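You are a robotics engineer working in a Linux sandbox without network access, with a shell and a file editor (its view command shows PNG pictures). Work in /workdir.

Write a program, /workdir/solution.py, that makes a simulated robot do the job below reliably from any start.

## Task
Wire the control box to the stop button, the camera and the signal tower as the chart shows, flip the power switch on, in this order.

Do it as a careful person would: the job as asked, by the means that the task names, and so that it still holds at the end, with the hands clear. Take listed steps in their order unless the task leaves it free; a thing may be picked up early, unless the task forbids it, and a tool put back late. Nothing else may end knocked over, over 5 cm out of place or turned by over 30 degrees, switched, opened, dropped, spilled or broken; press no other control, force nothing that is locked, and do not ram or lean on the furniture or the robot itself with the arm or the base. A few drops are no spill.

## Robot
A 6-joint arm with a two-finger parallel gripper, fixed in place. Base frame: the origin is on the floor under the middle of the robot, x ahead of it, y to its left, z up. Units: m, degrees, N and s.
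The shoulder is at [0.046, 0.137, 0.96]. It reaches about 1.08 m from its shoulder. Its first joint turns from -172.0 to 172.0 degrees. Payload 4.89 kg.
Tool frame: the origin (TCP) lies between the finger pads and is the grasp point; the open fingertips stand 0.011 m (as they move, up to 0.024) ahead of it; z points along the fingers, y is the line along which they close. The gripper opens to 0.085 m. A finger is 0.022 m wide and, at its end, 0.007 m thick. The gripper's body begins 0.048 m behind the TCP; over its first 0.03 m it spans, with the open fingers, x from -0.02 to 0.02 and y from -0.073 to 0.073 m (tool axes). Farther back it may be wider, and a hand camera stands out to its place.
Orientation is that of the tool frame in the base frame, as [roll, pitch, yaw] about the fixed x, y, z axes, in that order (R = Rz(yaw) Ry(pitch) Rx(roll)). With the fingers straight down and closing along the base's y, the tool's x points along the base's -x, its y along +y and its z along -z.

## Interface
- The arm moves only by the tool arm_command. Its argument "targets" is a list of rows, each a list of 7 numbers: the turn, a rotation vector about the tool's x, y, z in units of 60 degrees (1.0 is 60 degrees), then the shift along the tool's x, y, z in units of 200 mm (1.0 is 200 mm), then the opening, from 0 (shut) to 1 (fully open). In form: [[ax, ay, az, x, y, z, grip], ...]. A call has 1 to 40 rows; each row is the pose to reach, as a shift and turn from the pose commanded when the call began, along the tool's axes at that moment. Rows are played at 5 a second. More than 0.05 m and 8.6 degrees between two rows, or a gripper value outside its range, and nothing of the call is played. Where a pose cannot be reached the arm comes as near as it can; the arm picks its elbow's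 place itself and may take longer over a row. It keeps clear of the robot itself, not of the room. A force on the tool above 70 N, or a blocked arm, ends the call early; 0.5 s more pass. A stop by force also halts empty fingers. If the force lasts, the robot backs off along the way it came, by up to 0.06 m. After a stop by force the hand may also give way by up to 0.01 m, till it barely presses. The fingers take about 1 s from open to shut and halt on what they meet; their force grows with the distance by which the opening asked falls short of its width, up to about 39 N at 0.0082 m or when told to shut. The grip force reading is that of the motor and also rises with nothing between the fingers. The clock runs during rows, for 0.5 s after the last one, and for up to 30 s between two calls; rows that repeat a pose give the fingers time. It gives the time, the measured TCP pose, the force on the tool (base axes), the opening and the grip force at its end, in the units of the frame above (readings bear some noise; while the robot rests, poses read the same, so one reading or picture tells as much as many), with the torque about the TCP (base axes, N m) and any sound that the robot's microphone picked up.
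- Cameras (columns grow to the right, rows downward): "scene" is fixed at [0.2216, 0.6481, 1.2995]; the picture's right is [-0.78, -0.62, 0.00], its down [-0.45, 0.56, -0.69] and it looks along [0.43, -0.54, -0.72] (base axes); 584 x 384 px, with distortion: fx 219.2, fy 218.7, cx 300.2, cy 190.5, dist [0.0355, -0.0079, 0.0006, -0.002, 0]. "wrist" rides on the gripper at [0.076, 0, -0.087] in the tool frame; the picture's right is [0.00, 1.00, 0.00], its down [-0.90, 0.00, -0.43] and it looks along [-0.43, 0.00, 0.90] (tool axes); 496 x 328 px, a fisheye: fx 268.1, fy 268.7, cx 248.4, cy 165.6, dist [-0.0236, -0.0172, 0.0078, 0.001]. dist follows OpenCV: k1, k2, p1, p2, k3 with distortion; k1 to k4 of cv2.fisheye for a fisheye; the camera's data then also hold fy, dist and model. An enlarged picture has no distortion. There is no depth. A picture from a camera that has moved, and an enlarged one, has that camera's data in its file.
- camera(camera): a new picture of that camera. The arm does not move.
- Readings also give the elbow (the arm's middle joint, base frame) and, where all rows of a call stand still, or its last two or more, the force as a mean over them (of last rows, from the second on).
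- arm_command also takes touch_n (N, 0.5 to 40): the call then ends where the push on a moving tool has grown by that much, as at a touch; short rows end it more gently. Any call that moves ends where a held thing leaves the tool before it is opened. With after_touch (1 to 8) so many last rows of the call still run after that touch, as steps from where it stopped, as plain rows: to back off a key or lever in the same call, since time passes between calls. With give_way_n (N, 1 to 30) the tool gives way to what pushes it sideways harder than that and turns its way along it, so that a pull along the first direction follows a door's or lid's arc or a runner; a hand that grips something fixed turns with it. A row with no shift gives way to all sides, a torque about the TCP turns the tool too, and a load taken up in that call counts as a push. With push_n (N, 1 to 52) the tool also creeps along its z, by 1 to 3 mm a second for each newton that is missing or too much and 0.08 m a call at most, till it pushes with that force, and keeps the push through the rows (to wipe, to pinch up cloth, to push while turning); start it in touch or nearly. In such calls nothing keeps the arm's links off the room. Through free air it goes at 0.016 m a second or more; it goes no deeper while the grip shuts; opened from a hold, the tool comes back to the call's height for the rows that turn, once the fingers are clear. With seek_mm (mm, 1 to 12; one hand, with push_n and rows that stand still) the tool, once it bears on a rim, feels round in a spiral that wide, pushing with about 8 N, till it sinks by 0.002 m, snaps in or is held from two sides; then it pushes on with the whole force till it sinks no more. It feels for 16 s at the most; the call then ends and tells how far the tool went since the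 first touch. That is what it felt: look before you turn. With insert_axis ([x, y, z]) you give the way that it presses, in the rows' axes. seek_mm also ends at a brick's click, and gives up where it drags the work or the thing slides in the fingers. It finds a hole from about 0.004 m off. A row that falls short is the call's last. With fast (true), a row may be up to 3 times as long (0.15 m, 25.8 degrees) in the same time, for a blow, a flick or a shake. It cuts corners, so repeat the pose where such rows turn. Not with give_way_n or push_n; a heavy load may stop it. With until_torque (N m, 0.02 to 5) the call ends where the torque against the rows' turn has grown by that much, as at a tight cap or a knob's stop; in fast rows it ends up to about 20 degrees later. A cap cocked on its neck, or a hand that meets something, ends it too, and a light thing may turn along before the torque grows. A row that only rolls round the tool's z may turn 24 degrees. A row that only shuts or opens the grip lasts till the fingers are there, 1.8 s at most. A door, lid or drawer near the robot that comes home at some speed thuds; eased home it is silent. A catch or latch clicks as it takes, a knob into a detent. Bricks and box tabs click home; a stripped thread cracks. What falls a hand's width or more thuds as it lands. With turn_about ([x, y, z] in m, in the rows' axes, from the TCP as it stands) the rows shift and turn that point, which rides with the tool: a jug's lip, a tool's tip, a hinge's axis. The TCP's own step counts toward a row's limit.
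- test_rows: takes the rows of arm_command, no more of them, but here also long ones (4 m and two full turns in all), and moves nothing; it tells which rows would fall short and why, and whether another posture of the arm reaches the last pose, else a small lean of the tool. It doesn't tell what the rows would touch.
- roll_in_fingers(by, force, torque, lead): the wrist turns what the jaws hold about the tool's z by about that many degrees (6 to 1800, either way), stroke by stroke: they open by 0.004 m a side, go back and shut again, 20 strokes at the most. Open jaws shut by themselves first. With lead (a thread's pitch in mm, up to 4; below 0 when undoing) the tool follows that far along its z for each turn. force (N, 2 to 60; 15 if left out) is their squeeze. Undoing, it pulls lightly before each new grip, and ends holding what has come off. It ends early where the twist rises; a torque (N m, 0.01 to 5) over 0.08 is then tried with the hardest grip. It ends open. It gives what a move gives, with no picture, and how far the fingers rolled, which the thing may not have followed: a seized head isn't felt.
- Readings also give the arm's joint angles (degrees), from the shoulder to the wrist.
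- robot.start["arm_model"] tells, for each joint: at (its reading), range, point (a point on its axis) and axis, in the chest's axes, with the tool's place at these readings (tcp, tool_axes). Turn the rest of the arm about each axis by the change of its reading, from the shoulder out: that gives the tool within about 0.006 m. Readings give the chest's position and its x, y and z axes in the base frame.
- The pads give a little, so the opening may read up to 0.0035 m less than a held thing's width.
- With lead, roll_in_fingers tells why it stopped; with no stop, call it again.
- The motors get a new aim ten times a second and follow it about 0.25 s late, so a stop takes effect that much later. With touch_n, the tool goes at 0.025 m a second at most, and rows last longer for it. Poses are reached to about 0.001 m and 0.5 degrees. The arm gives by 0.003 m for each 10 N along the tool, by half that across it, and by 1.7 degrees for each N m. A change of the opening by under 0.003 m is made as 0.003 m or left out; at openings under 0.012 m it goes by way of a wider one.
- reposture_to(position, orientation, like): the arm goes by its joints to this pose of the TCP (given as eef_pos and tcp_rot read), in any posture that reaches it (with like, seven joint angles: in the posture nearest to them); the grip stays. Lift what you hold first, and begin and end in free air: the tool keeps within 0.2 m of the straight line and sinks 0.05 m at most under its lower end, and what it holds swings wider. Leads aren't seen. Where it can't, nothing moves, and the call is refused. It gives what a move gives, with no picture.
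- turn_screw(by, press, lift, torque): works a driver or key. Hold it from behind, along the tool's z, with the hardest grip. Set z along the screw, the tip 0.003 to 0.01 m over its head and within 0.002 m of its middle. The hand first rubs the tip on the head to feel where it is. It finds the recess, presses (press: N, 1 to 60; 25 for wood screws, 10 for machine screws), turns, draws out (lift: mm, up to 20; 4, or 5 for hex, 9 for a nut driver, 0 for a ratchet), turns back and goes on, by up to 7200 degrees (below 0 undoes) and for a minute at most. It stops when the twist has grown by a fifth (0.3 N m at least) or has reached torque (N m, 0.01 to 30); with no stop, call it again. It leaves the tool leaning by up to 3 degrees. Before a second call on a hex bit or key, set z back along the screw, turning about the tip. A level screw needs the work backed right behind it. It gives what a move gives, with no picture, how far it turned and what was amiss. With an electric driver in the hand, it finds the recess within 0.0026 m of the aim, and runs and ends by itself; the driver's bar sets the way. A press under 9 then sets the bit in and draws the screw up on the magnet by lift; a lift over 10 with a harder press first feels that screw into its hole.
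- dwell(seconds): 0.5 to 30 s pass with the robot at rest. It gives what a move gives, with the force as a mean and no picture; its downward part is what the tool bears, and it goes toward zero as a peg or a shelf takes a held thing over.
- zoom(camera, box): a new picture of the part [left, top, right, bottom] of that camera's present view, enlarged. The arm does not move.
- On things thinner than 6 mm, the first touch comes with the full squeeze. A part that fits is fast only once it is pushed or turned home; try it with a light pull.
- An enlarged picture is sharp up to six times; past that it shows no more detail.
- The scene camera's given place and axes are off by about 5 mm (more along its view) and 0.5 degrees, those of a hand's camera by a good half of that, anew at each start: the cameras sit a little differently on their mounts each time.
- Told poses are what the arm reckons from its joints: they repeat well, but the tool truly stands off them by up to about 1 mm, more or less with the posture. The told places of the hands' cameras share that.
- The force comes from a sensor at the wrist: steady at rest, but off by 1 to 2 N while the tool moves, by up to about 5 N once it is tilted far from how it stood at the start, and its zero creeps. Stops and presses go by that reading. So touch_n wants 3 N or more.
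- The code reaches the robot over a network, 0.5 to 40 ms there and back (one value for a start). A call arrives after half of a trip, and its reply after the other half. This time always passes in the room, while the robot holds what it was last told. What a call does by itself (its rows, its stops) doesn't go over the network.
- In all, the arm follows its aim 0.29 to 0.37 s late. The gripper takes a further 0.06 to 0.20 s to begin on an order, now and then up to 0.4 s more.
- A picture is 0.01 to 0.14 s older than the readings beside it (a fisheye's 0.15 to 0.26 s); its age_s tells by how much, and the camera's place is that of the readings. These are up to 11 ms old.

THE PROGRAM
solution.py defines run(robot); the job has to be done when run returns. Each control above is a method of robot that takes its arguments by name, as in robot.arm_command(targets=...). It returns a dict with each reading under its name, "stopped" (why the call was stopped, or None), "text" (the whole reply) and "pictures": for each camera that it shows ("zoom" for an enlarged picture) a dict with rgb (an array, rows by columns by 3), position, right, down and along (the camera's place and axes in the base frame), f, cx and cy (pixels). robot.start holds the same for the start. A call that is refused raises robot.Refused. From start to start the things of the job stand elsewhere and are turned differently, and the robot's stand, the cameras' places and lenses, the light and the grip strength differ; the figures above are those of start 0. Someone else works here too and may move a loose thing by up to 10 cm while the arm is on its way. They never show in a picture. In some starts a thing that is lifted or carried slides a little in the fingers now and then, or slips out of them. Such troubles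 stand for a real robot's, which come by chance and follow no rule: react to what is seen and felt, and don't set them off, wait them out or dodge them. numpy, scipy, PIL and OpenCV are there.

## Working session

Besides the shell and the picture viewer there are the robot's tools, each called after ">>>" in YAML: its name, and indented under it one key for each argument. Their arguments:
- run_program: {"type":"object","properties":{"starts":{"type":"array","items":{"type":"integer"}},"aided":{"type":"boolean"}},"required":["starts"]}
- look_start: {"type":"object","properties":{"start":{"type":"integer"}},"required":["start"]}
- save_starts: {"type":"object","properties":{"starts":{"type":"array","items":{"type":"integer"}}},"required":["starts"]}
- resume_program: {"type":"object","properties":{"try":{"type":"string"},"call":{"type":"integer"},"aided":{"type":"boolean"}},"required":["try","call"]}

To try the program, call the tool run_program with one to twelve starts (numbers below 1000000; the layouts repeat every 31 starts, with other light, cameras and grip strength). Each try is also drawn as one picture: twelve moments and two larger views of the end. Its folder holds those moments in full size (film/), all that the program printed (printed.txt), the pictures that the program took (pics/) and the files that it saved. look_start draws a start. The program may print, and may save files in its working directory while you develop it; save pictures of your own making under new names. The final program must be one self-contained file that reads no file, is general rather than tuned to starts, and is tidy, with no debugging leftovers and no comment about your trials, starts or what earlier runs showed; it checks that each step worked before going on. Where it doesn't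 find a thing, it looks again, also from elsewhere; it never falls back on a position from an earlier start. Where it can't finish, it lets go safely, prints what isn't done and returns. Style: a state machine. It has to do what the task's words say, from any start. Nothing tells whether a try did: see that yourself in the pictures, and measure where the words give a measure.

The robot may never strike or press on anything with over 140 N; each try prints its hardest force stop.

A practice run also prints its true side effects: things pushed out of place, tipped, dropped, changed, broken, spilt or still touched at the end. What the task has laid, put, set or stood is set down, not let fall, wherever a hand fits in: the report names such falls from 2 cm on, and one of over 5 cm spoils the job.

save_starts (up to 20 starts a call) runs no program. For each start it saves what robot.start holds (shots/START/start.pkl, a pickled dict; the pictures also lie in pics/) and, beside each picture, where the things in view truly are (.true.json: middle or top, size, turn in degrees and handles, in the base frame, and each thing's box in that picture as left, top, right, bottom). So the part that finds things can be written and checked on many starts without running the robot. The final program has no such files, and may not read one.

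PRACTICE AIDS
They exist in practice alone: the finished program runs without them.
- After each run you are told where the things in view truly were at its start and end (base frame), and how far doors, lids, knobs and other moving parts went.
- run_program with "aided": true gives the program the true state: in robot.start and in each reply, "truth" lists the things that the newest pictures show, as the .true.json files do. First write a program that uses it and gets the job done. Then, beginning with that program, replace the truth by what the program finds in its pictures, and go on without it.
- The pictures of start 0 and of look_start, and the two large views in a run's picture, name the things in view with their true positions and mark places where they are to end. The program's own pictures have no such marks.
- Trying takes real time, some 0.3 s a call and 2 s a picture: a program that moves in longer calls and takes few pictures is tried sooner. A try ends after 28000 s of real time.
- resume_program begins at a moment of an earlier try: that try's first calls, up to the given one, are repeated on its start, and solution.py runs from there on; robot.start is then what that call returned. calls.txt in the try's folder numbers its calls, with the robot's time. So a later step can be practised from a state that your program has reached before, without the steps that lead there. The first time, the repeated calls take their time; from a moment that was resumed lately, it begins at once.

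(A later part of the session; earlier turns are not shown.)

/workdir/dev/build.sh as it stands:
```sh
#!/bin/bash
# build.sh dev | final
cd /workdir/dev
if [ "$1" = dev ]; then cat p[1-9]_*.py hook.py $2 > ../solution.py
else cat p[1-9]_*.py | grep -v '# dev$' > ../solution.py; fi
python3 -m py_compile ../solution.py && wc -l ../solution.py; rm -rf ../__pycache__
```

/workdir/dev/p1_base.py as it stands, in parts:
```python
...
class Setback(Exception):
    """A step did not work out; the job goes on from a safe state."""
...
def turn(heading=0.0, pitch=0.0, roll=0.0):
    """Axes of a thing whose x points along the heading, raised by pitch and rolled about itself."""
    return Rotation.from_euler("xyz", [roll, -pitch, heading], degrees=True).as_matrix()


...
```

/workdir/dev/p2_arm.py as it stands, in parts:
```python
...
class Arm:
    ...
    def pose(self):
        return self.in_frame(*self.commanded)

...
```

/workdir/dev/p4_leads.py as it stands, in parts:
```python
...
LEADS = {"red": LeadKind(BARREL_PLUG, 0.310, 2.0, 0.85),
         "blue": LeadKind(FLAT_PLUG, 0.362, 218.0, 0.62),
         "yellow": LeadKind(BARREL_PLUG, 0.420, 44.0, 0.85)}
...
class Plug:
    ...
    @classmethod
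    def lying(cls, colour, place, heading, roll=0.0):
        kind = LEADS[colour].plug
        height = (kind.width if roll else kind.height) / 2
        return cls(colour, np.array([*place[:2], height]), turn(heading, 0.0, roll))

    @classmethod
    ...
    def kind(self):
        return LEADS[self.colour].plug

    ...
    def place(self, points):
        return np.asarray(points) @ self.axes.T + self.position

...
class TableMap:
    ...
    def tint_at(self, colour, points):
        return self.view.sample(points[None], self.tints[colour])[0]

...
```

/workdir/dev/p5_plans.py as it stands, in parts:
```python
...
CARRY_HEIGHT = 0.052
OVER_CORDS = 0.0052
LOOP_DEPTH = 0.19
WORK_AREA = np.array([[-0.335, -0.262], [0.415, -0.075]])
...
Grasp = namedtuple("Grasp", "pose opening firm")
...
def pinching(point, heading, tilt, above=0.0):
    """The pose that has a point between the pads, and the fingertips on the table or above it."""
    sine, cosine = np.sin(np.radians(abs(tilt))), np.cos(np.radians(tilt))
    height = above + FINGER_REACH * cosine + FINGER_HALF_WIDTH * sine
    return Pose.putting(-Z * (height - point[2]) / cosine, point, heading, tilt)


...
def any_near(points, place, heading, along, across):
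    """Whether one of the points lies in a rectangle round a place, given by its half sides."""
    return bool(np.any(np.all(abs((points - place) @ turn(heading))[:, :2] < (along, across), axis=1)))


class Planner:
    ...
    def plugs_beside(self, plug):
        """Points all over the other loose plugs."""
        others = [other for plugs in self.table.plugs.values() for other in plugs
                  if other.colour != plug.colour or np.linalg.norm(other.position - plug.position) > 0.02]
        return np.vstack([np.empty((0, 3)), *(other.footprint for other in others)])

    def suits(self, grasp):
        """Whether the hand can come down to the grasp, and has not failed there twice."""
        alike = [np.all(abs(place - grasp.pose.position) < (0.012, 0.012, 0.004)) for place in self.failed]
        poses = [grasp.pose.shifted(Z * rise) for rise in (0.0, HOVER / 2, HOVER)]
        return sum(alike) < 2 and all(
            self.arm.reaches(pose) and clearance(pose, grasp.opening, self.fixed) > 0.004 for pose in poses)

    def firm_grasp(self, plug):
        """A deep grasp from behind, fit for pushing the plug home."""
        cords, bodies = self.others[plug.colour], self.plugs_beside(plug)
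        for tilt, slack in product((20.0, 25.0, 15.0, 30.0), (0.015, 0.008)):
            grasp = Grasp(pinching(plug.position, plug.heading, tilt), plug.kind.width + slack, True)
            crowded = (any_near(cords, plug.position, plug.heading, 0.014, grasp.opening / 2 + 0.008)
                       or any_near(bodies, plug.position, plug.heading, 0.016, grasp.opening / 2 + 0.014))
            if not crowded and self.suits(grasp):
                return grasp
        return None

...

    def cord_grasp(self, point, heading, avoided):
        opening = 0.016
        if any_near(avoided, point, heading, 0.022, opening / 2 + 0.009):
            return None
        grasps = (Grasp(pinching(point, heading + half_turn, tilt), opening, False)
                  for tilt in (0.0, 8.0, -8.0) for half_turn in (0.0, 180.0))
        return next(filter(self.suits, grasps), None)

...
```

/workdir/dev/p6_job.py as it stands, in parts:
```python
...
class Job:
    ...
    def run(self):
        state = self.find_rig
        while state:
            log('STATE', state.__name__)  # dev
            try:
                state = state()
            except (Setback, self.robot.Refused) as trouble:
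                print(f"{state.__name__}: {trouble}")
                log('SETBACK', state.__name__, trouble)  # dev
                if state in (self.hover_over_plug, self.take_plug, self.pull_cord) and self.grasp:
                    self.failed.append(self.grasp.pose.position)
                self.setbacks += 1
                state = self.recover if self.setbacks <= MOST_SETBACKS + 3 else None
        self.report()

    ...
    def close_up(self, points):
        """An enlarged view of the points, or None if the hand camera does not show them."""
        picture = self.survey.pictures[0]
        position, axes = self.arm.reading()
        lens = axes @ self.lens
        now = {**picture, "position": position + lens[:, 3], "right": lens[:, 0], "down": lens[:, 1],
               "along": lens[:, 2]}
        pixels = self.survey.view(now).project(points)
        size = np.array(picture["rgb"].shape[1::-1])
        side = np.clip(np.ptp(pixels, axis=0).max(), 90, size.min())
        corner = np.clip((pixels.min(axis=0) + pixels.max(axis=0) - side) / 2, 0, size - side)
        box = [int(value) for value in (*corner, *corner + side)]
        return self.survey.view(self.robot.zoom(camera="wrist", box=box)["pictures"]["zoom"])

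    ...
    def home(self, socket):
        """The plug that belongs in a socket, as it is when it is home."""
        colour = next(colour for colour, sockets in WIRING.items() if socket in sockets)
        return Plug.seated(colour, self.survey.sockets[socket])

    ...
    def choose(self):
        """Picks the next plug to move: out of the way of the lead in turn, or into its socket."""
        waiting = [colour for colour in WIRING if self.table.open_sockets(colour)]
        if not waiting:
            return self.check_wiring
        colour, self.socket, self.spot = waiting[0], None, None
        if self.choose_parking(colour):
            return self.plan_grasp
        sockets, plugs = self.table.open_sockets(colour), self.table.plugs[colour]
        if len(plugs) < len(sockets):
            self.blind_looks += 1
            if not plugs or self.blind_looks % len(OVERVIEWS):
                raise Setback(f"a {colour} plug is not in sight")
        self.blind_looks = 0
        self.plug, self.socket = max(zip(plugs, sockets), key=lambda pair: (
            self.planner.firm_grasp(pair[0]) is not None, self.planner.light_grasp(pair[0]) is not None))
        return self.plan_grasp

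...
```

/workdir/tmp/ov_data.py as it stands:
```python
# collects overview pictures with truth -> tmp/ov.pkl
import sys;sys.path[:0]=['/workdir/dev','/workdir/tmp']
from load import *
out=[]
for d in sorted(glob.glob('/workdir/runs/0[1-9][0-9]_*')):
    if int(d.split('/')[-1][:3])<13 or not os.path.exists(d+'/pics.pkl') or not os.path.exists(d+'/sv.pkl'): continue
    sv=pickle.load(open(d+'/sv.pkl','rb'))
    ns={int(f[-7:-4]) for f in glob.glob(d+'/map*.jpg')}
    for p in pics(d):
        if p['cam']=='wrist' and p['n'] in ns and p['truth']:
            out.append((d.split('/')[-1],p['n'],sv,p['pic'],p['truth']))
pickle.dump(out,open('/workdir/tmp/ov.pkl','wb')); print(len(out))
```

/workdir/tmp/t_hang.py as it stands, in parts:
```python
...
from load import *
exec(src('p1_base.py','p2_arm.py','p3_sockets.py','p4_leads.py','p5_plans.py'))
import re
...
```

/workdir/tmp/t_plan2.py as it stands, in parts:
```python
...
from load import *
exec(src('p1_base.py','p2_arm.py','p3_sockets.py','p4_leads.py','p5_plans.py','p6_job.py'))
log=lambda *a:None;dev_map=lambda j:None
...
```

View /workdir/tmp/a.png

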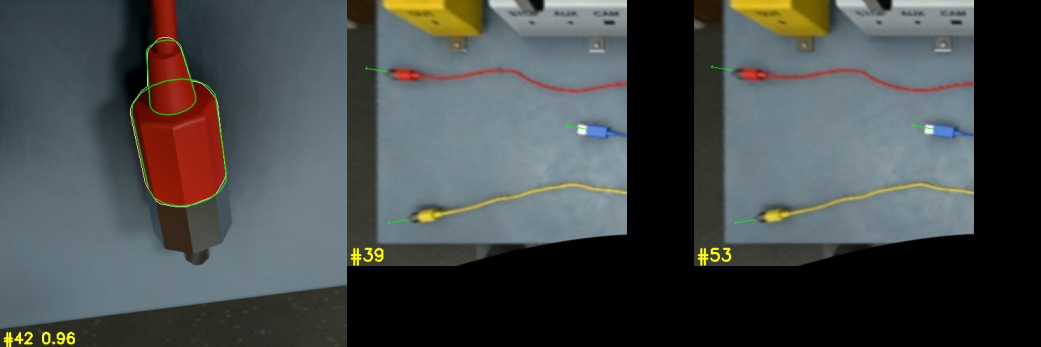

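```bash
cd /workdir && python3 - <<'E'
P5='dev/p5_plans.py'
s=open(P5).read(); a=s.index("    def firm_grasp("); b=s.index("    def cord_grasp(")
s=s[:a]+'''    def plug_grasp(self, plug, tilts, above=0.0):
        """A grasp with room for the fingers; their tips stay so far above the table."""
        cords, bodies = self.others[plug.colour], self.plugs_beside(plug)
        for tilt, slack in product(tilts, (0.015, 0.008)):
            opening = plug.kind.width + slack
            if any_near(bodies, plug.position, plug.heading, 0.016, opening / 2 + 0.014 - above / 2):
                continue
            if not above and any_near(cords, plug.position, plug.heading, 0.014, opening / 2 + 0.008):
                continue
            grasp = Grasp(pinching(plug.position, plug.heading, tilt, above), opening,
                          firm=not above and tilt in FIRM_TILTS)
            if self.suits(grasp):
                return grasp
        return None

    def firm_grasp(self, plug):
        """A deep grasp from behind, fit for pushing the plug home."""
        return self.plug_grasp(plug, FIRM_TILTS)

    def light_grasp(self, plug):
        """A grasp fit for moving the plug elsewhere; it stays above any cords that lie beside it."""
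        top = plug.place(np.linspace([-0.009, 0.0, 0.006], [0.012, 0.0, 0.006], 8))
        if any(self.table.tint_at(colour, top).max() > 0.4 for colour in set(LEADS) - {plug.colour}):
            return None
        return self.plug_grasp(plug, (5.0, -5.0)) or self.plug_grasp(plug, (0.0, 10.0, 20.0), OVER_CORDS)

'''+s[b:]
s=s.replace("OVER_CORDS = 0.0052\n","OVER_CORDS = 0.0038\nFIRM_TILTS = (20.0, 25.0, 15.0, 30.0)\n")
open(P5,'w').write(s)
E
python3 tmp/ov_data.py; python3 tmp/t_map.py '01[678]*' ; python3 tmp/t_plan2.py '*#18' | cut -c1-130
```

```text
477
red 198 [1.2  1.28 1.29 1.3  1.32 1.34 1.37]
blue 378 [0.9  1.1  1.22 1.26 1.3  1.32 1.37]
yellow 484 [1.11 1.23 1.27 1.29 1.32 1.34 1.38]
013_start0 18 rFF bFF yFF  hover_over_plug ('blue', array([ 0.25, -0.08])) None [ 0.335 -0.145] None 1.2 0.0
014_start1 18 rFF bFF yFF  hover_over_plug ('blue', array([ 0.18, -0.09])) None [ 0.335 -0.145] None 1.1 0.0
014_start13 18 rFF bFF yFF  hover_over_plug ('blue', array([ 0.16, -0.18])) None [ 0.335 -0.13 ] None 1.1 0.0
014_start19 18 rFF bFF yFF  hover_over_plug ('yellow', array([ 0.24, -0.11])) None [ 0.385 -0.24 ] None 1.1 0.0
014_start25 18 rtt bFt yFF  pull_cord ('red', array([-0.35, -0.02])) OUT None (array([-0.21, -0.02]), array([-0.14, -0.14])) 1.2 0
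015_start11 18 rFt bFF yFF  hover_over_plug ('blue', array([ 0.21, -0.2 ])) None [ 0.335 -0.16 ] None 1.1 0.0
015_start14 18 rFL bFF yFF  hover_over_plug ('blue', array([ 0.25, -0.07])) None [ 0.365 -0.16 ] None 1.1 0.0
015_start15 18 rtF bFF yFt  hover_over_plug ('blue', array([ 0.26, -0.18])) None [ 0.335 -0.16 ] None 1.1 0.0
015_start2 18 rFF bFF yFF  hover_over_plug ('blue', array([ 0.17, -0.17])) None [ 0.335 -0.16 ] None 1.2 0.0
015_start24 18 rFL btL yFF  hover_over_plug ('red', array([-0.31, -0.07])) OUT None None 1.2 0.0
015_start26 18 rFF bFF yFF  hover_over_plug ('blue', array([ 0.23, -0.14])) None [ 0.335 -0.13 ] None 1.2 0.0
015_start27 18 rLt bFF yFF  hover_over_plug ('yellow', array([ 0.19, -0.09])) None [ 0.385 -0.24 ] None 1.2 0.0
015_start29 18 rFL bLt yFF  pull_cord ('blue', array([ 0.2 , -0.04])) None [ 0.335 -0.16 ] (array([ 0.07, -0.06]), array([ 0.  , -
015_start3 18 rtF bFF yFF  hover_over_plug ('blue', array([ 0.24, -0.18])) None [ 0.335 -0.16 ] None 1.1 0.0
015_start4 18 rFt bFL yFF  hover_over_plug ('blue', array([ 0.12, -0.15])) None [ 0.335 -0.145] None 1.2 0.0
015_start5 18 rLt btF yFt  pull_cord ('yellow', array([ 0.17, -0.03])) None [ 0.385 -0.24 ] (array([ 0.11, -0.06]), array([ 0.06, 
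015_start7 18 rtL bFF yFF  hover_over_plug ('blue', array([ 0.11, -0.14])) None [ 0.335 -0.16 ] None 1.2 0.0
016_start10 18 rFF bFF yFF  hover_over_plug ('blue', array([ 0.2 , -0.16])) None [ 0.32  -0.145] None 1.2 0.0
016_start12 18 rFF bFF yFF  hover_over_plug ('blue', array([ 0.22, -0.14])) None [ 0.335 -0.16 ] None 1.2 0.0
016_start16 18 rtF bFF yFF  hover_over_plug ('yellow', array([ 0.26, -0.23])) None [ 0.385 -0.24 ] None 1.2 0.0
016_start17 18 rFF bFF yFF  hover_over_plug ('yellow', array([ 0.17, -0.19])) None [ 0.385 -0.24 ] None 1.2 0.0
016_start18 18 rFF bFF yFF  hover_over_plug ('yellow', array([ 0.19, -0.23])) None [ 0.385 -0.24 ] None 1.2 0.0
016_start20 18 rFt bFF yFF  hover_over_plug ('blue', array([ 0.13, -0.1 ])) None [ 0.335 -0.16 ] None 1.1 0.0
016_start21 18 rFF bFF yFF  hover_over_plug ('red', array([-0.21, -0.09])) OUT None None 1.1 0.0
016_start23 18 rtF bFF yFF  hover_over_plug ('blue', array([ 0.19, -0.19])) None [ 0.35 -0.19] None 1.1 0.0
016_start9 18 rFL btF yFF  hover_over_plug ('yellow', array([ 0.18, -0.11])) None [ 0.385 -0.24 ] None 1.1 0.0
017_start15 18 rtF bFF yFt  hover_over_plug ('blue', array([ 0.26, -0.18])) None [ 0.335 -0.16 ] None 1.1 0.0
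017_start19 18 rFF bFF yFF  hover_over_plug ('yellow', array([ 0.24, -0.11])) None [ 0.385 -0.24 ] None 1.1 0.0
017_start24 18 rFL btL yFF  hover_over_plug ('red', array([-0.31, -0.07])) OUT None None 1.1 0.0
017_start25 18 rtL bFt yFF  hover_over_plug ('red', array([ 0.01, -0.06])) STOP None None 1.2 0.0
017_start27 18 rLt bFF yFF  hover_over_plug ('yellow', array([ 0.19, -0.09])) None [ 0.385 -0.24 ] None 1.2 0.0
017_start28 18 rFF bFF yFF  hover_over_plug ('yellow', array([ 0.32, -0.16])) None [ 0.385 -0.24 ] None 1.1 0.0
017_start29 18 rFL bLt yFF  pull_cord ('blue', array([ 0.2 , -0.04])) None [ 0.335 -0.16 ] (array([ 0.07, -0.06]), array([ 0.  , -
017_start30 18 rtt bFF yFF  pull_cord ('red', array([-0.21, -0.06])) OUT None (array([-0.17, -0.06]), array([-0.08, -0.11])) 1.2 0
017_start5 18 rLt btF yFt  pull_cord ('yellow', array([ 0.17, -0.03])) None [ 0.385 -0.24 ] (array([ 0.11, -0.06]), array([ 0.06, 
017_start9 18 rFL btF yFF  hover_over_plug ('yellow', array([ 0.18, -0.11])) None [ 0.385 -0.24 ] None 1.2 0.0
018_start12 18 rFF bFF yFF  hover_over_plug ('blue', array([ 0.22, -0.14])) None [ 0.335 -0.16 ] None 1.2 0.0
018_start16 18 rtF bFF yFF  hover_over_plug ('blue', array([ 0.18, -0.17])) None [ 0.335 -0.16 ] None 1.1 0.0Traceback (most recent call last):
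  File "/workdir/tmp/t_map.py", line 39, in <module>
    s=np.array([v for r in R for cc,v in r[3] if cc==c]); print(c,len(s),np.round(np.percentile(s,[0,2,5,10,25,50,90]),2))
                                                                                  ~~~~~~~~~~~~~^^^^^^^^^^^^^^^^^^^^^^^
    return _quantile_unchecked(
        a, q, axis, out, overwrite_input, method, keepdims, weights)
    return _ureduce(a,
                    func=_quantile_ureduce_func,
    ...<5 lines>...
                    overwrite_input=overwrite_input,
                    method=method)
    r = func(a, **kwargs)
    result = _quantile(arr,
                       quantiles=q,
    ...<2 lines>...
                       out=out,
                       weights=wgt)
    slices_having_nans = np.isnan(arr[-1, ...])
                                  ~~~^^^^^^^^^
IndexError: index -1 is out of bounds for axis 0 with size 0
```

```bash
cd /workdir; python3 - <<'E'
def rep(p,a,b):
    s=open(p).read(); assert s.count(a)==1,(p,a,s.count(a)); open(p,'w').write(s.replace(a,b))
P1,P2,P3,P4,P5,P6=['dev/'+x for x in ('p1_base.py','p2_arm.py','p3_sockets.py','p4_leads.py','p5_plans.py','p6_job.py')]
rep(P5,"[np.all(abs(place - grasp.pose.position) < (0.012, 0.012, 0.004)) for place in self.failed]","[np.linalg.norm(place - grasp.pose.position) < 0.012 for place in self.failed]")
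rep(P6,'''            self.blind_looks += 1
            raise Setback(f"there is no room to take''','''            self.blind_looks += 1
            self.failed.clear()
            raise Setback(f"there is no room to take''')
rep(P6,"except (Setback, self.robot.Refused) as trouble:","except (Setback, self.robot.Refused, ValueError, cv2.error) as trouble:")
rep(P6,'"""An enlarged view of the points, or None if the hand camera does not show them."""','"""An enlarged view of the points through the hand camera."""')
rep(P4,'''    def lying(cls, colour, place, heading, roll=0.0):
        kind = LEADS[colour].plug
        height = (kind.width if roll else kind.height) / 2
        return cls(colour, np.array([*place[:2], height]), turn(heading, 0.0, roll))
''','''    def lying(cls, colour, place, heading):
        return cls(colour, np.array([*place[:2], LEADS[colour].plug.height / 2]), turn(heading))
''')
E
dev/build.sh final; awk 'length>100{print FILENAME":"FNR": "length}' dev/p*.py | wc -l;  awk 'length>100 && !/# dev$/{print FNR": "$0}' dev/p[1-4]*.py; python3 -m pyflakes solution.py 2>&1 | head
```

```text
1526 ../solution.py
60
166: RIG_FACES = ([("yellow", (x, y, z)) for x in (-0.288, -0.242) for y, z in ((0.0, 0.03), (0.01, 0.07))]
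48:         return self.place([(x, 0.0, -FINGER_REACH) for x in (-FINGER_HALF_WIDTH, FINGER_HALF_WIDTH)])[:, 2].min()
61:         return Pose(*(a + (b - a) * share for a, b in zip(vars(self).values(), vars(other).values())))
72:                 (0.016, inner, inner + 0.020, tip + 0.036), (0.020, 0.0, inner + 0.033, tip + 0.050),
78:             frame, mount, sockets = Frame(state[:3], state[3]), state[4:10], state[10:].reshape(-1, 3)
89:         """The plug shifted, and turned (rotation vector) about a point on its axis, in its own axes."""
91:         return Plug(self.colour, self.place(change[:3] + pivot * (X - turned @ X)), self.axes @ turned)
105:     balanced = cv2.GaussianBlur(rgb.astype(np.float32), (0, 0), 0.6) * np.float32(neutral.mean() / neutral)
134:     own = (tint > 0.5) & view.shadow([guess.place(corners([[-0.022, -0.016, 0.0], [0.022, 0.016, 0.0]]))])
153:         sum(tint > 0.6 for colour, tint in tints.items() if colour != guess.colour) > 0, iterations=2)
166:         return np.hstack([np.sqrt(40.0 / len(among)) * np.arctan(gaps(change, among) / tolerance), change])
178:     return PlugFit(plug, (mask & outline & judged).sum() / max(1, ((mask | outline) & judged).sum()))
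198:         return cv2.filter2D(np.float32(paint), -1, np.float32(weights), borderType=cv2.BORDER_CONSTANT)
215:                        if tints[plug.colour][view.shadow([plug.place(plug.kind.painted)])].mean() > 0.25}
244:             ways = [Plug.lying(colour, place, headings[index] + half_turn) for half_turn in (0.0, 180.0)]
259:             scores = self.shade(plug.colour, points[-1] + ahead).mean(axis=1) - 0.1 * (bends / 36.0) ** 2
python3.13: No module named pyflakes
```

```bash
cd /workdir && ls && wc -l dev/p*.py && cat dev/build.sh && cat dev/p1_base.py dev/p2_arm.py
```

```text
dev
dev_bak4
pics
runs
shots
solution.py
start0
tmp
  240 dev/p1_base.py
  235 dev/p2_arm.py
   97 dev/p3_sockets.py
  269 dev/p4_leads.py
  168 dev/p5_plans.py
  533 dev/p6_job.py
 1542 total
#!/bin/bash
# build.sh dev | final
cd /workdir/dev
if [ "$1" = dev ]; then cat p[1-9]_*.py hook.py $2 > ../solution.py
else cat p[1-9]_*.py | grep -v '# dev$' > ../solution.py; fi
python3 -m py_compile ../solution.py && wc -l ../solution.py; rm -rf ../__pycache__
"""Wire the control box to the stop button, the camera and the signal tower, then switch it on.

The job is a state machine (class Job). Most places are given in the rig frame: its origin is on
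the table, on the line of the devices' front faces, in front of the power switch; x runs along the
row of devices from the stop button to the tower, y points into the sockets and z up.
Lengths are in metres and angles in degrees.
"""
from collections import Counter, namedtuple
from dataclasses import dataclass, replace
from itertools import product

import cv2
import numpy as np
from scipy import ndimage
from scipy.optimize import least_squares
from scipy.spatial.transform import Rotation

X, Y, Z = np.eye(3)

# The chart: each lead with its two sockets, left to right, in the order of the job.
WIRING = {"red": ("OUT", "STOP"), "blue": ("CAM", "NET"), "yellow": ("LAMP", "IN")}

# The devices' build. The sockets are searched for around these places, and then measured.
SOCKET_X = {"OUT": -0.265, "STOP": -0.140, "AUX": -0.090, "CAM": -0.040, "LAMP": 0.010,
            "NET": 0.140, "IN": 0.265}
SOCKET_Z = 0.040
ROCKER = np.array([0.0, 0.037, 0.079])
DEVICES = np.array([
    [[-0.300, 0.000, 0.0], [-0.230, 0.070, 0.072]],      # stop button
    [[-0.286, 0.014, 0.0], [-0.244, 0.056, 0.105]],      # its mushroom
    [[-0.175, 0.000, 0.0], [0.045, 0.075, 0.072]],       # control box
    [[-0.014, 0.028, 0.0], [0.014, 0.046, 0.083]],       # its rocker
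    [[0.107, 0.000, 0.0], [0.173, 0.066, 0.072]],        # camera
    [[0.099, 0.018, 0.095], [0.181, 0.046, 0.123]],      # its head
    [[0.232, 0.000, 0.0], [0.298, 0.066, 0.072]],        # signal tower
    [[0.242, 0.010, 0.0], [0.288, 0.056, 0.187]],        # its lamps
])
TABS = np.array([[[x - 0.010, -0.020, 0.0], [x + 0.010, 0.0, 0.005]]
                 for x in (-0.265, -0.065, 0.140, 0.265)])


class Setback(Exception):
    """A step did not work out; the job goes on from a safe state."""


def unit(v):
    return v / np.linalg.norm(v, axis=-1, keepdims=True)


def wrap(angle):
    return (angle + 180.0) % 360.0 - 180.0


def level(heading):
    """The level unit vector with this heading."""
    return np.array([np.cos(np.radians(heading)), np.sin(np.radians(heading)), 0.0])


def heading_of(v):
    return float(np.degrees(np.arctan2(v[1], v[0])))


def turn(heading=0.0, pitch=0.0, roll=0.0):
    """Axes of a thing whose x points along the heading, raised by pitch and rolled about itself."""
    return Rotation.from_euler("xyz", [roll, -pitch, heading], degrees=True).as_matrix()


def corners(box):
    return np.array(list(product(*np.transpose(box))))


@dataclass(frozen=True)
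class Frame:
    """A level frame, given in the base frame."""
    origin: np.ndarray
    yaw: float

    @property
    def axes(self):
        return turn(self.yaw)

    def to_base(self, points):
        return np.asarray(points) @ self.axes.T + self.origin

    def from_base(self, points):
        return (np.asarray(points) - self.origin) @ self.axes


BASE = Frame(np.zeros(3), 0.0)


# ---------------------------------------------------------------------------------- pictures

class View:
    """A picture with its camera, placed in some frame."""

    def __init__(self, picture, frame=BASE, mount=np.zeros(6)):
        """mount: shift and rotation vector, in the camera's axes, that correct its told pose."""
        self.picture = picture
        self.rgb = np.ascontiguousarray(picture["rgb"])
        told = np.column_stack([picture["right"], picture["down"], picture["along"]])
        self.position = frame.from_base(picture["position"] + told @ mount[:3])
        self.axes = frame.axes.T @ told @ Rotation.from_rotvec(mount[3:]).as_matrix()
        self.focal = np.array([picture["f"], picture.get("fy", picture["f"])])
        self.centre = np.array([picture["cx"], picture["cy"]])
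        self.dist = np.asarray(picture.get("dist", np.zeros(5)), float)
        self.fisheye = picture.get("model") == "fisheye"

    def project(self, points):
        """Pixels of points (any shape that ends in 3); far outside for points behind the camera."""
        x, y, z = np.moveaxis((np.asarray(points) - self.position) @ self.axes, -1, 0)
        if self.fisheye:
            radius = np.maximum(np.hypot(x, y), 1e-9)
            angle = np.minimum(np.arctan2(radius, z), 1.5)
            scale = angle * np.polyval([*self.dist[3::-1], 1.0], angle ** 2) / radius
            u, v = x * scale, y * scale
        else:
            k1, k2, p1, p2, k3 = self.dist
            u, v = x / np.maximum(z, 1e-6), y / np.maximum(z, 1e-6)
            r2 = np.minimum(u * u + v * v, 4.0)
            scale = 1 + k1 * r2 + k2 * r2 ** 2 + k3 * r2 ** 3
            u, v = (u * scale + 2 * p1 * u * v + p2 * (r2 + 2 * u * u),
                    v * scale + 2 * p2 * u * v + p1 * (r2 + 2 * v * v))
        return np.clip(np.stack([u, v], -1) * self.focal + self.centre, -1e4, 1e4)

    def grain(self, point):
        """The size of a pixel at a point."""
        return np.linalg.norm(point - self.position) / self.focal[0]

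    def rays(self, pixels):
        flat = ((np.asarray(pixels, float) - self.centre) / self.focal).reshape(1, -1, 2)
        undistort = cv2.fisheye.undistortPoints if self.fisheye else cv2.undistortPoints
        flat = undistort(flat, np.eye(3), self.dist).reshape(-1, 2)
        return unit(np.column_stack([flat, np.ones(len(flat))]) @ self.axes.T)

    def shows(self, points, margin=2):
        pixels = self.project(points)
        size = np.array(self.rgb.shape[1::-1])
        return np.all((pixels >= margin) & (pixels < size - 1 - margin), axis=-1)

    def sample(self, points, image=None):
        """The picture, or an image of its size, read at a grid (rows, columns, 3) of points."""
        pixels = self.project(points).astype(np.float32)
        image = self.rgb if image is None else image
        return cv2.remap(image.astype(np.float32), pixels[..., 0], pixels[..., 1], cv2.INTER_LINEAR)

    def shadow(self, solids, grow=0):
        """Mask of the pixels covered by convex solids, each given by its corners."""
        mask = np.zeros(self.rgb.shape[:2], np.uint8)
        for solid in solids:
            middles = (solid[:, None] + solid[None]).reshape(-1, 3) / 2
            cv2.fillConvexPoly(mask, cv2.convexHull(np.int32(self.project(middles).round())), 1)
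        return cv2.dilate(mask, np.ones((2 * grow + 1,) * 2, np.uint8)) > 0


def plane(origin, across, up, xs, ys):
    """A grid of points: one column for each of xs, one row for each of ys."""
    return origin + np.asarray(xs)[None, :, None] * across + np.asarray(ys)[:, None, None] * up


# ------------------------------------------------------------------------------ finding the rig

RIG_MARKS = [("red", (-0.265, 0.035, 0.097)), ("yellow", (-0.265, 0.030, 0.042)),
             ("green", (0.000, 0.037, 0.078)), ("green", (0.265, 0.033, 0.117)),
             ("yellow", (0.265, 0.033, 0.142)), ("red", (0.265, 0.033, 0.168))]
RIG_FACES = ([("yellow", (x, y, z)) for x in (-0.288, -0.242) for y, z in ((0.0, 0.03), (0.01, 0.07))]
             + [("pale", (x, 0.02, 0.07)) for x in (-0.16, -0.12, -0.08, -0.04, 0.03)]
             + [("dark", (x, 0.01, 0.05)) for x in (0.12, 0.14, 0.16)]
             + [("pale", (x, 0.005, 0.065)) for x in (0.242, 0.288)])


def paint_masks(rgb):
    """Where the picture shows each of the devices' paints."""
    hue, saturation, value = np.moveaxis(cv2.cvtColor(rgb, cv2.COLOR_RGB2HSV).astype(int), -1, 0)
    bright = np.percentile(value, 97)
    vivid = (saturation > 125) & (value > 0.25 * bright)
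    return {"red": vivid & ((hue < 8) | (hue > 172)),
            "yellow": vivid & (hue > 13) & (hue < 35),
            "green": (saturation > 80) & (value > 0.18 * bright) & (hue > 48) & (hue < 84),
            "pale": (saturation < 85) & (value > 0.5 * bright),
            "dark": value < 0.36 * bright}


def blob_centres(mask, most=40):
    _, _, stats, centres = cv2.connectedComponentsWithStats(mask.astype(np.uint8), connectivity=4)
    area, extent = stats[1:, 4], stats[1:, 2:4].max(axis=1)
    compact = np.flatnonzero((area >= 3) & (area > 0.2 * extent ** 2))
    return centres[1:][compact[np.argsort(-area[compact])][:most]]


def frames_through(view, ray_a, mark_a, ray_b, mark_b):
    """The level frames that put two marks on their two rays."""
    if max(ray_a[2], ray_b[2]) > -0.08:
        return
    slope_a, slope_b = ray_a / -ray_a[2], ray_b / -ray_b[2]
    spread, offset = (slope_b - slope_a)[:2], (slope_a * mark_a[2] - slope_b * mark_b[2])[:2]
    gap = (mark_b - mark_a)[:2]
    for height in np.roots([spread @ spread, 2 * spread @ offset, offset @ offset - gap @ gap]):
        if np.isreal(height) and 0.2 < height.real < 1.2:
            yaw = heading_of(spread * height.real + offset) - heading_of(gap)
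            place = view.position + slope_a * (height.real - mark_a[2])
            yield Frame(place - turn(yaw) @ mark_a, yaw)


def find_rig(picture):
    """The rig frame from the coloured parts of the devices, or None if they are not in view."""
    view = View(picture)
    masks = paint_masks(view.rgb)
    blobs = {paint: blob_centres(masks[paint]) for paint in ("red", "yellow", "green")}
    if not all(len(found) for found in blobs.values()):
        return None
    rays = {paint: view.rays(found) for paint, found in blobs.items()}
    near = {paint: ndimage.binary_dilation(mask) for paint, mask in masks.items()}
    probes = RIG_MARKS + RIG_FACES
    places = np.array([place for _, place in probes])

    def agreement(frame):
        points = frame.to_base(places)
        if not 0.4 < frame.origin[2] < 1.1 or np.linalg.norm(frame.origin[:2]) > 1.4:
            return 0.0
        hits = [shown and near[paint][v, u] for (paint, _), shown, (u, v)
                in zip(probes, view.shows(points), view.project(points).round().astype(int))]
        return (np.mean(hits[:len(RIG_MARKS)]) + np.mean(hits[len(RIG_MARKS):])) / 2

    guesses = [frame for a, b in ((0, 3), (0, 2), (1, 3), (1, 5))
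               for ray_a, ray_b in product(rays[probes[a][0]], rays[probes[b][0]])
               for frame in frames_through(view, ray_a, places[a], ray_b, places[b])]
    best = max(guesses, key=agreement, default=None)
    if best is None or agreement(best) < 0.72:
        return None

    def misses(state):
        pixels = view.project(Frame(state[:3], state[3]).to_base(places[:len(RIG_MARKS)]))
        nearest = [blobs[paint][np.argmin(np.linalg.norm(blobs[paint] - pixel, axis=1))]
                   for (paint, _), pixel in zip(RIG_MARKS, pixels)]
        return np.ravel(pixels - nearest)

    state = least_squares(misses, [*best.origin, best.yaw], loss="cauchy", f_scale=1.5,
                          x_scale=[0.01, 0.01, 0.01, 1.0]).x
    return Frame(state[:3], wrap(state[3]))


# ------------------------------------------------------------------------------------ the arm
# The hand's axes: x ahead (away from its camera), y the closing line, z back along the fingers.

TOOL_TO_HAND = np.diag([-1.0, 1.0, -1.0])
FULL_OPENING = 0.085
FINGER_REACH = 0.0244
FINGER_HALF_WIDTH = 0.011
CAMERA_PLACE = np.array([-0.076, 0.0, 0.087])
CAMERA_LINE = unit(np.array([0.43, 0.0, -0.90]))


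class OutOfReach(Setback):
    pass


@dataclass(frozen=True)
class Pose:
    """The TCP's place and the hand's attitude: tilt swings the fingers ahead, lean to the left."""
    position: np.ndarray
    heading: float
    tilt: float = 0.0
    lean: float = 0.0

    @property
    def axes(self):
        return turn(self.heading, 0.0, self.lean) @ turn(0.0, self.tilt)

    @classmethod
    def from_axes(cls, position, axes):
        heading, lean, dip = Rotation.from_matrix(axes).as_euler("ZXY", degrees=True)
        return cls(position, heading, -dip, lean)

    @classmethod
    def putting(cls, hand_point, at, heading, tilt=0.0, lean=0.0):
        """The pose that brings a point given in the hand's axes to a place."""
        pose = cls(np.asarray(at, float), heading, tilt, lean)
        return pose.shifted(-pose.axes @ hand_point)

    @classmethod
    def looking(cls, at, distance, heading, tilt):
        return cls.putting(CAMERA_PLACE + distance * CAMERA_LINE, at, heading, tilt)

    @property
    def lowest(self):
        """The height of the lowest edge of the shut fingertips."""
        return self.place([(x, 0.0, -FINGER_REACH) for x in (-FINGER_HALF_WIDTH, FINGER_HALF_WIDTH)])[:, 2].min()

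    def shifted(self, by):
        return replace(self, position=self.position + by)

    def raised_to(self, height):
        return self.shifted(Z * max(0.0, height - self.position[2]))

    def place(self, hand_points):
        return np.asarray(hand_points) @ self.axes.T + self.position

    def towards(self, other, share):
        """The pose part of the way to another; headings are taken as they are, unwrapped."""
        return Pose(*(a + (b - a) * share for a, b in zip(vars(self).values(), vars(other).values())))


HAND = Pose(np.zeros(3), 0.0)


def finger_outline(opening, side):
    """Convex solids, in the hand's axes, that hold one finger and its links."""
    inner = opening / 2
    tip = -FINGER_REACH + 0.013 * (opening / FULL_OPENING) ** 2.5
    stations = [(0.011, inner, inner + 0.008, tip), (0.012, inner, inner + 0.016, tip + 0.020),
                (0.016, inner, inner + 0.020, tip + 0.036), (0.020, 0.0, inner + 0.033, tip + 0.050),
                (0.020, 0.0, 0.062 + 0.13 * opening, 0.070), (0.020, 0.0, 0.055, 0.095)]
    rings = [np.array([(x, side * y, z) for x in (-half, half) for y in (near, far)])
             for half, near, far, z in stations]
    return [np.vstack(pair) for pair in zip(rings, rings[1:])]


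def hand_balls(opening):
    """Centres (hand's axes) and radii of balls that trace the hand and its camera."""
    edges = [solid[:4] + (solid[4:] - solid[:4]) * share for side in (-1, 1)
             for solid in finger_outline(opening, side) for share in (0.0, 0.33, 0.67)]
    balls = [(*point, 0.0) for point in np.vstack(edges)]
    balls += [(0.0, 0.0, z, 0.040) for z in (0.112, 0.14, 0.17, 0.20)] + [(0.0, 0.0, 0.24, 0.055)]
    balls += [(-0.080, y, 0.096, 0.025) for y in (-0.01, 0.01)] + [(-0.055, 0.0, 0.125, 0.02)]
    balls = np.array(balls)
    return balls[:, :3], balls[:, 3]


def clearance(pose, opening, boxes):
    """The least gap between the hand and boxes that lie square to the frame."""
    centres, radii = hand_balls(opening)
    points = pose.place(centres)[:, None]
    outside = np.maximum(boxes[:, 0] - points, points - boxes[:, 1])
    gaps = np.linalg.norm(np.maximum(outside, 0), axis=2) + np.minimum(outside.max(axis=2), 0)
    return float((gaps - radii[:, None]).min())


class Arm:
    """Moves the hand through poses given in self.frame, and keeps track of what was commanded."""

    def __init__(self, robot):
        self.robot = robot
        self.frame = BASE
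        self.reply = robot.start
        self.sounds = []
        self.opening = min(robot.start["gripper_width"], FULL_OPENING)
        self.commanded = self.reading()
        model = robot.start["arm_model"]
        points, axes = np.array(model["point"]), np.array(model["axis"])
        self.shoulder = np.array([*points[0, :2], points[1, 2]]) + robot.start["chest position"]
        self.arm_length = sum(np.linalg.norm(np.cross(points[a] - points[b], axes[1]))
                              for a, b in ((3, 1), (4, 3)))
        self.wrist_link = abs((points[6] - points[5]) @ axes[5])
        self.wrist_offset = (points[6] - points[0]) @ axes[1]
        self.wrist_to_tcp = abs((model["tcp"] - points[5]) @ axes[6])

    def reading(self):
        axes = Rotation.from_euler("xyz", self.reply["tcp_rot"], degrees=True).as_matrix()
        return np.array(self.reply["eef_pos"]), axes @ TOOL_TO_HAND

    def in_frame(self, position, axes):
        return Pose.from_axes(self.frame.from_base(position), self.frame.axes.T @ axes)

    @property
    def pose(self):
        return self.in_frame(*self.commanded)

    @property
    def measured(self):
        return self.in_frame(*self.reading())

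    @property
    def force(self):
        return np.array(self.reply.get("mean force", self.reply["wrist_force"])) @ self.frame.axes

    @property
    def width(self):
        return self.reply["gripper_width"]

    def heard(self, sound):
        return any(sound in heard for heard in self.sounds)

    def posture(self, pose):
        """The first joint's angle, the last one's, and how much farther the arm could stretch."""
        ahead, _, up = (self.frame.axes @ pose.axes).T
        wrist = self.frame.to_base(pose.position) + up * self.wrist_to_tcp - self.shoulder
        radius = max(np.hypot(*wrist[:2]), 0.2)
        swing = heading_of(wrist) - np.degrees(np.arcsin(self.wrist_offset / radius))
        sideways = level(swing + 90.0)
        outward = unit(np.cross(sideways, up))
        stretch = np.linalg.norm(wrist - self.wrist_link * outward - self.wrist_offset * sideways)
        roll = np.degrees(np.arctan2(np.cross(ahead, outward) @ up, ahead @ outward))
        return swing, roll, self.arm_length - stretch if stretch > 0.17 else 0.0

    def reaches(self, pose, spare=0.010):
        _, roll, left = self.posture(pose)
        return abs(roll) < 171.0 and left > spare

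    def way(self, waypoints, step):
        """The poses of the rows through the waypoints; the hand turns as its last joint allows."""
        poses = [self.pose]
        for goal in waypoints:
            here = poses[-1]
            (swing_a, roll_a, _), (swing_b, roll_b, _) = self.posture(here), self.posture(goal)
            rough = here.heading + wrap(swing_b - swing_a) - (roll_b - roll_a)
            goal = replace(goal, heading=rough + wrap(goal.heading - rough))
            angle = (np.hypot(goal.heading - here.heading, goal.tilt - here.tilt)
                     + abs(goal.lean - here.lean))
            length = np.linalg.norm(goal.position - here.position)
            count = int(max(1, np.ceil(length / step), np.ceil(angle / min(7.5, 500 * step))))
            poses += [here.towards(goal, (k + 1) / count) for k in range(count)]
        return poses[1:]

    def move(self, *waypoints, opening=None, step=0.04, rest=0, touch=None):
        """Goes through the waypoints, then rests for some rows. Tells whether a touch ended it."""
        if opening is not None:
            self.opening = float(np.clip(opening, 0.0, FULL_OPENING))
        poses = self.way(waypoints or [self.pose], step)
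        poses += poses[-1:] * rest
        while poses:
            first = self.pose
            turned = np.cumsum(np.abs(wrap(np.diff([pose.heading for pose in [first] + poses]))))
            count = min(40, np.searchsorted(turned, 140.0))
            if self.play(poses[:count], touch):
                return True
            poses = poses[count:]
        return False

    def play(self, poses, touch):
        """One call of arm_command."""
        start, start_axes = self.commanded
        tool = start_axes @ TOOL_TO_HAND
        goals = [(self.frame.to_base(pose.position), self.frame.axes @ pose.axes) for pose in poses]
        rows = [[*Rotation.from_matrix(tool.T @ axes @ TOOL_TO_HAND).as_rotvec(degrees=True) / 60.0,
                 *tool.T @ (position - start) / 0.2, self.opening / FULL_OPENING]
                for position, axes in goals]
        options = {"touch_n": touch} if touch else {}
        self.reply = self.robot.arm_command(targets=np.array(rows).tolist(), **options)
        self.sounds.append(str(self.reply.get("heard", "")))
        stop = self.reply["stopped"] or ""
        if "as much as was asked" in stop:
            self.commanded = self.nearest_on([self.commanded] + goals)
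            return True
        if stop or "out of reach" in self.reply["text"]:
            self.commanded = self.reading()
            raise Setback(stop) if stop else OutOfReach("a pose was out of reach")
        self.commanded = goals[-1]
        return False

    def nearest_on(self, goals):
        """The pose on the line through the goals that is nearest to the measured one."""
        position, axes = self.reading()
        best = (np.inf, position, axes)
        for (a, a_axes), (b, b_axes) in zip(goals, goals[1:]):
            share = np.clip((position - a) @ (b - a) / max((b - a) @ (b - a), 1e-12), 0.0, 1.0)
            between = a_axes @ Rotation.from_rotvec(
                Rotation.from_matrix(a_axes.T @ b_axes).as_rotvec() * share).as_matrix()
            miss = (np.linalg.norm(a + (b - a) * share - position)
                    + 0.05 * np.linalg.norm(between - axes))
            if miss < best[0]:
                best = (miss, a + (b - a) * share, between)
        return best[1:]

    def go(self, *waypoints, **options):
        """A move through free air that ends at rest, and is checked against the readings."""
        self.move(*waypoints, rest=2, **options)
        (aim, aim_axes), (position, axes) = self.commanded, self.reading()
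        if np.linalg.norm(aim - position) > 0.0025 or np.linalg.norm(aim_axes - axes) > 0.025:
            goal = self.pose
            self.commanded = position, axes
            self.move(goal, rest=2, step=0.01)

    def set_opening(self, opening):
        self.move(opening=opening, rest=3)
```

```bash
cd /workdir && cat dev/p3_sockets.py
```

```text
# ---------------------------------------------------------------------------------- sockets

FACE_GRAIN = 0.00025
MOUNT_SPREAD = np.array([0.003, 0.003, 0.005, 0.005, 0.005, 0.005])
Sighting = namedtuple("Sighting", "socket picture pixel")


def socket_pattern(socket, blur):
    """How a socket looks on its face: a dark hole, or on the black camera a bright rim."""
    x, z = np.meshgrid(*(np.arange(-n, n + 1) * FACE_GRAIN for n in (40, 30)))
    if socket in WIRING["blue"]:
        outside = np.maximum(abs(x) - 0.0062, abs(z) - 0.0043)
    else:
        outside = np.hypot(x, z) - 0.0032
    pattern = (outside > 0) & (outside < 0.0009) if socket == "NET" else outside > 0
    return cv2.GaussianBlur(pattern.astype(np.float32), (0, 0), blur / FACE_GRAIN)


def peak_of(scores):
    """The row, column (both finer than a cell) and height of the peak, or None at the border."""
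    row, column = np.unravel_index(np.argmax(scores), scores.shape)
    if not (0 < row < scores.shape[0] - 1 and 0 < column < scores.shape[1] - 1):
        return None
    fine = [(c - a) / (2 * (2 * b - a - c) + 1e-12) for a, b, c
            in (scores[row - 1:row + 2, column], scores[row, column - 1:column + 2])]
    return row + fine[0], column + fine[1], scores[row, column]


def sight_socket(view, socket, near, span):
    """Where on the face the view shows this socket, within span of a guess; else None."""
    ray = near - view.position
    if not view.shows(near, 12) or unit(ray)[1] < 0.45 or np.linalg.norm(ray) > 0.36:
        return None
    cells = int(span / FACE_GRAIN)
    grid = plane(near, X, Z, *(np.arange(-n - cells, n + cells + 1) * FACE_GRAIN for n in (40, 30)))
    blur = max(0.0003, 0.7 * np.linalg.norm(ray) / view.focal[0])
    face = cv2.GaussianBlur(view.sample(grid)[..., 1], (0, 0), 1.0)
    peak = peak_of(cv2.matchTemplate(face, socket_pattern(socket, blur), cv2.TM_CCOEFF_NORMED))
    if peak is None or peak[2] < (0.55 if socket == "NET" else 0.8):
        return None
    return near + ((peak[1] - cells) * X + (peak[0] - cells) * Z) * FACE_GRAIN


class Survey:
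    """Fits the rig frame, the sockets and the hand camera's mount to pictures of the sockets."""

    def __init__(self, rough):
        self.rough = self.frame = rough
        self.mount = np.zeros(6)
        self.sockets = {name: np.array([x, 0.0, SOCKET_Z]) for name, x in SOCKET_X.items()}
        self.built = np.array(list(self.sockets.values()))
        self.pictures, self.sightings = [], []
        self.table_height = None

    def view(self, picture):
        return View(picture, self.frame, self.mount)

    def sight(self, span):
        self.sightings = []
        for picture, (name, near) in product(self.pictures, self.sockets.items()):
            view = self.view(picture)
            place = sight_socket(view, name, near, span)
            if place is not None:
                self.sightings.append(Sighting(name, picture, view.project(place)))

    def add(self, picture):
        self.pictures.append(picture)
        for span in (0.016, 0.004):
            self.sight(span)
            self.fit()

    def fit(self):
        names = list(self.sockets)

        def misses(state):
            frame, mount, sockets = Frame(state[:3], state[3]), state[4:10], state[10:].reshape(-1, 3)
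            views = {id(picture): View(picture, frame, mount) for picture in self.pictures}
            seen = [(views[id(s.picture)].project(sockets[names.index(s.socket)]) - s.pixel) / 0.4
                    for s in self.sightings]
            felt = 0.0 if self.table_height is None else (state[2] - self.table_height) / 0.0004
            return np.hstack([*seen, felt, (state[:3] - self.rough.origin) / 0.03,
                              (state[3] - self.rough.yaw) / 3.0, mount / MOUNT_SPREAD,
                              np.ravel((sockets - self.built) / [0.003, 0.0005, 0.0005])])

        start = np.hstack([self.frame.origin, self.frame.yaw, self.mount, *self.sockets.values()])
        scale = np.full(len(start), 0.001)
        scale[3] = 0.1
        state = least_squares(misses, start, x_scale=scale, loss="soft_l1", f_scale=2.0,
                              max_nfev=25).x
        self.frame, self.mount = Frame(state[:3], state[3]), state[4:10]
        self.sockets = dict(zip(names, state[10:].reshape(-1, 3)))

    def seldom_seen(self):
        counted = [sighting.socket for sighting in self.sightings]
        return [name for name in self.sockets if counted.count(name) < 2]
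```

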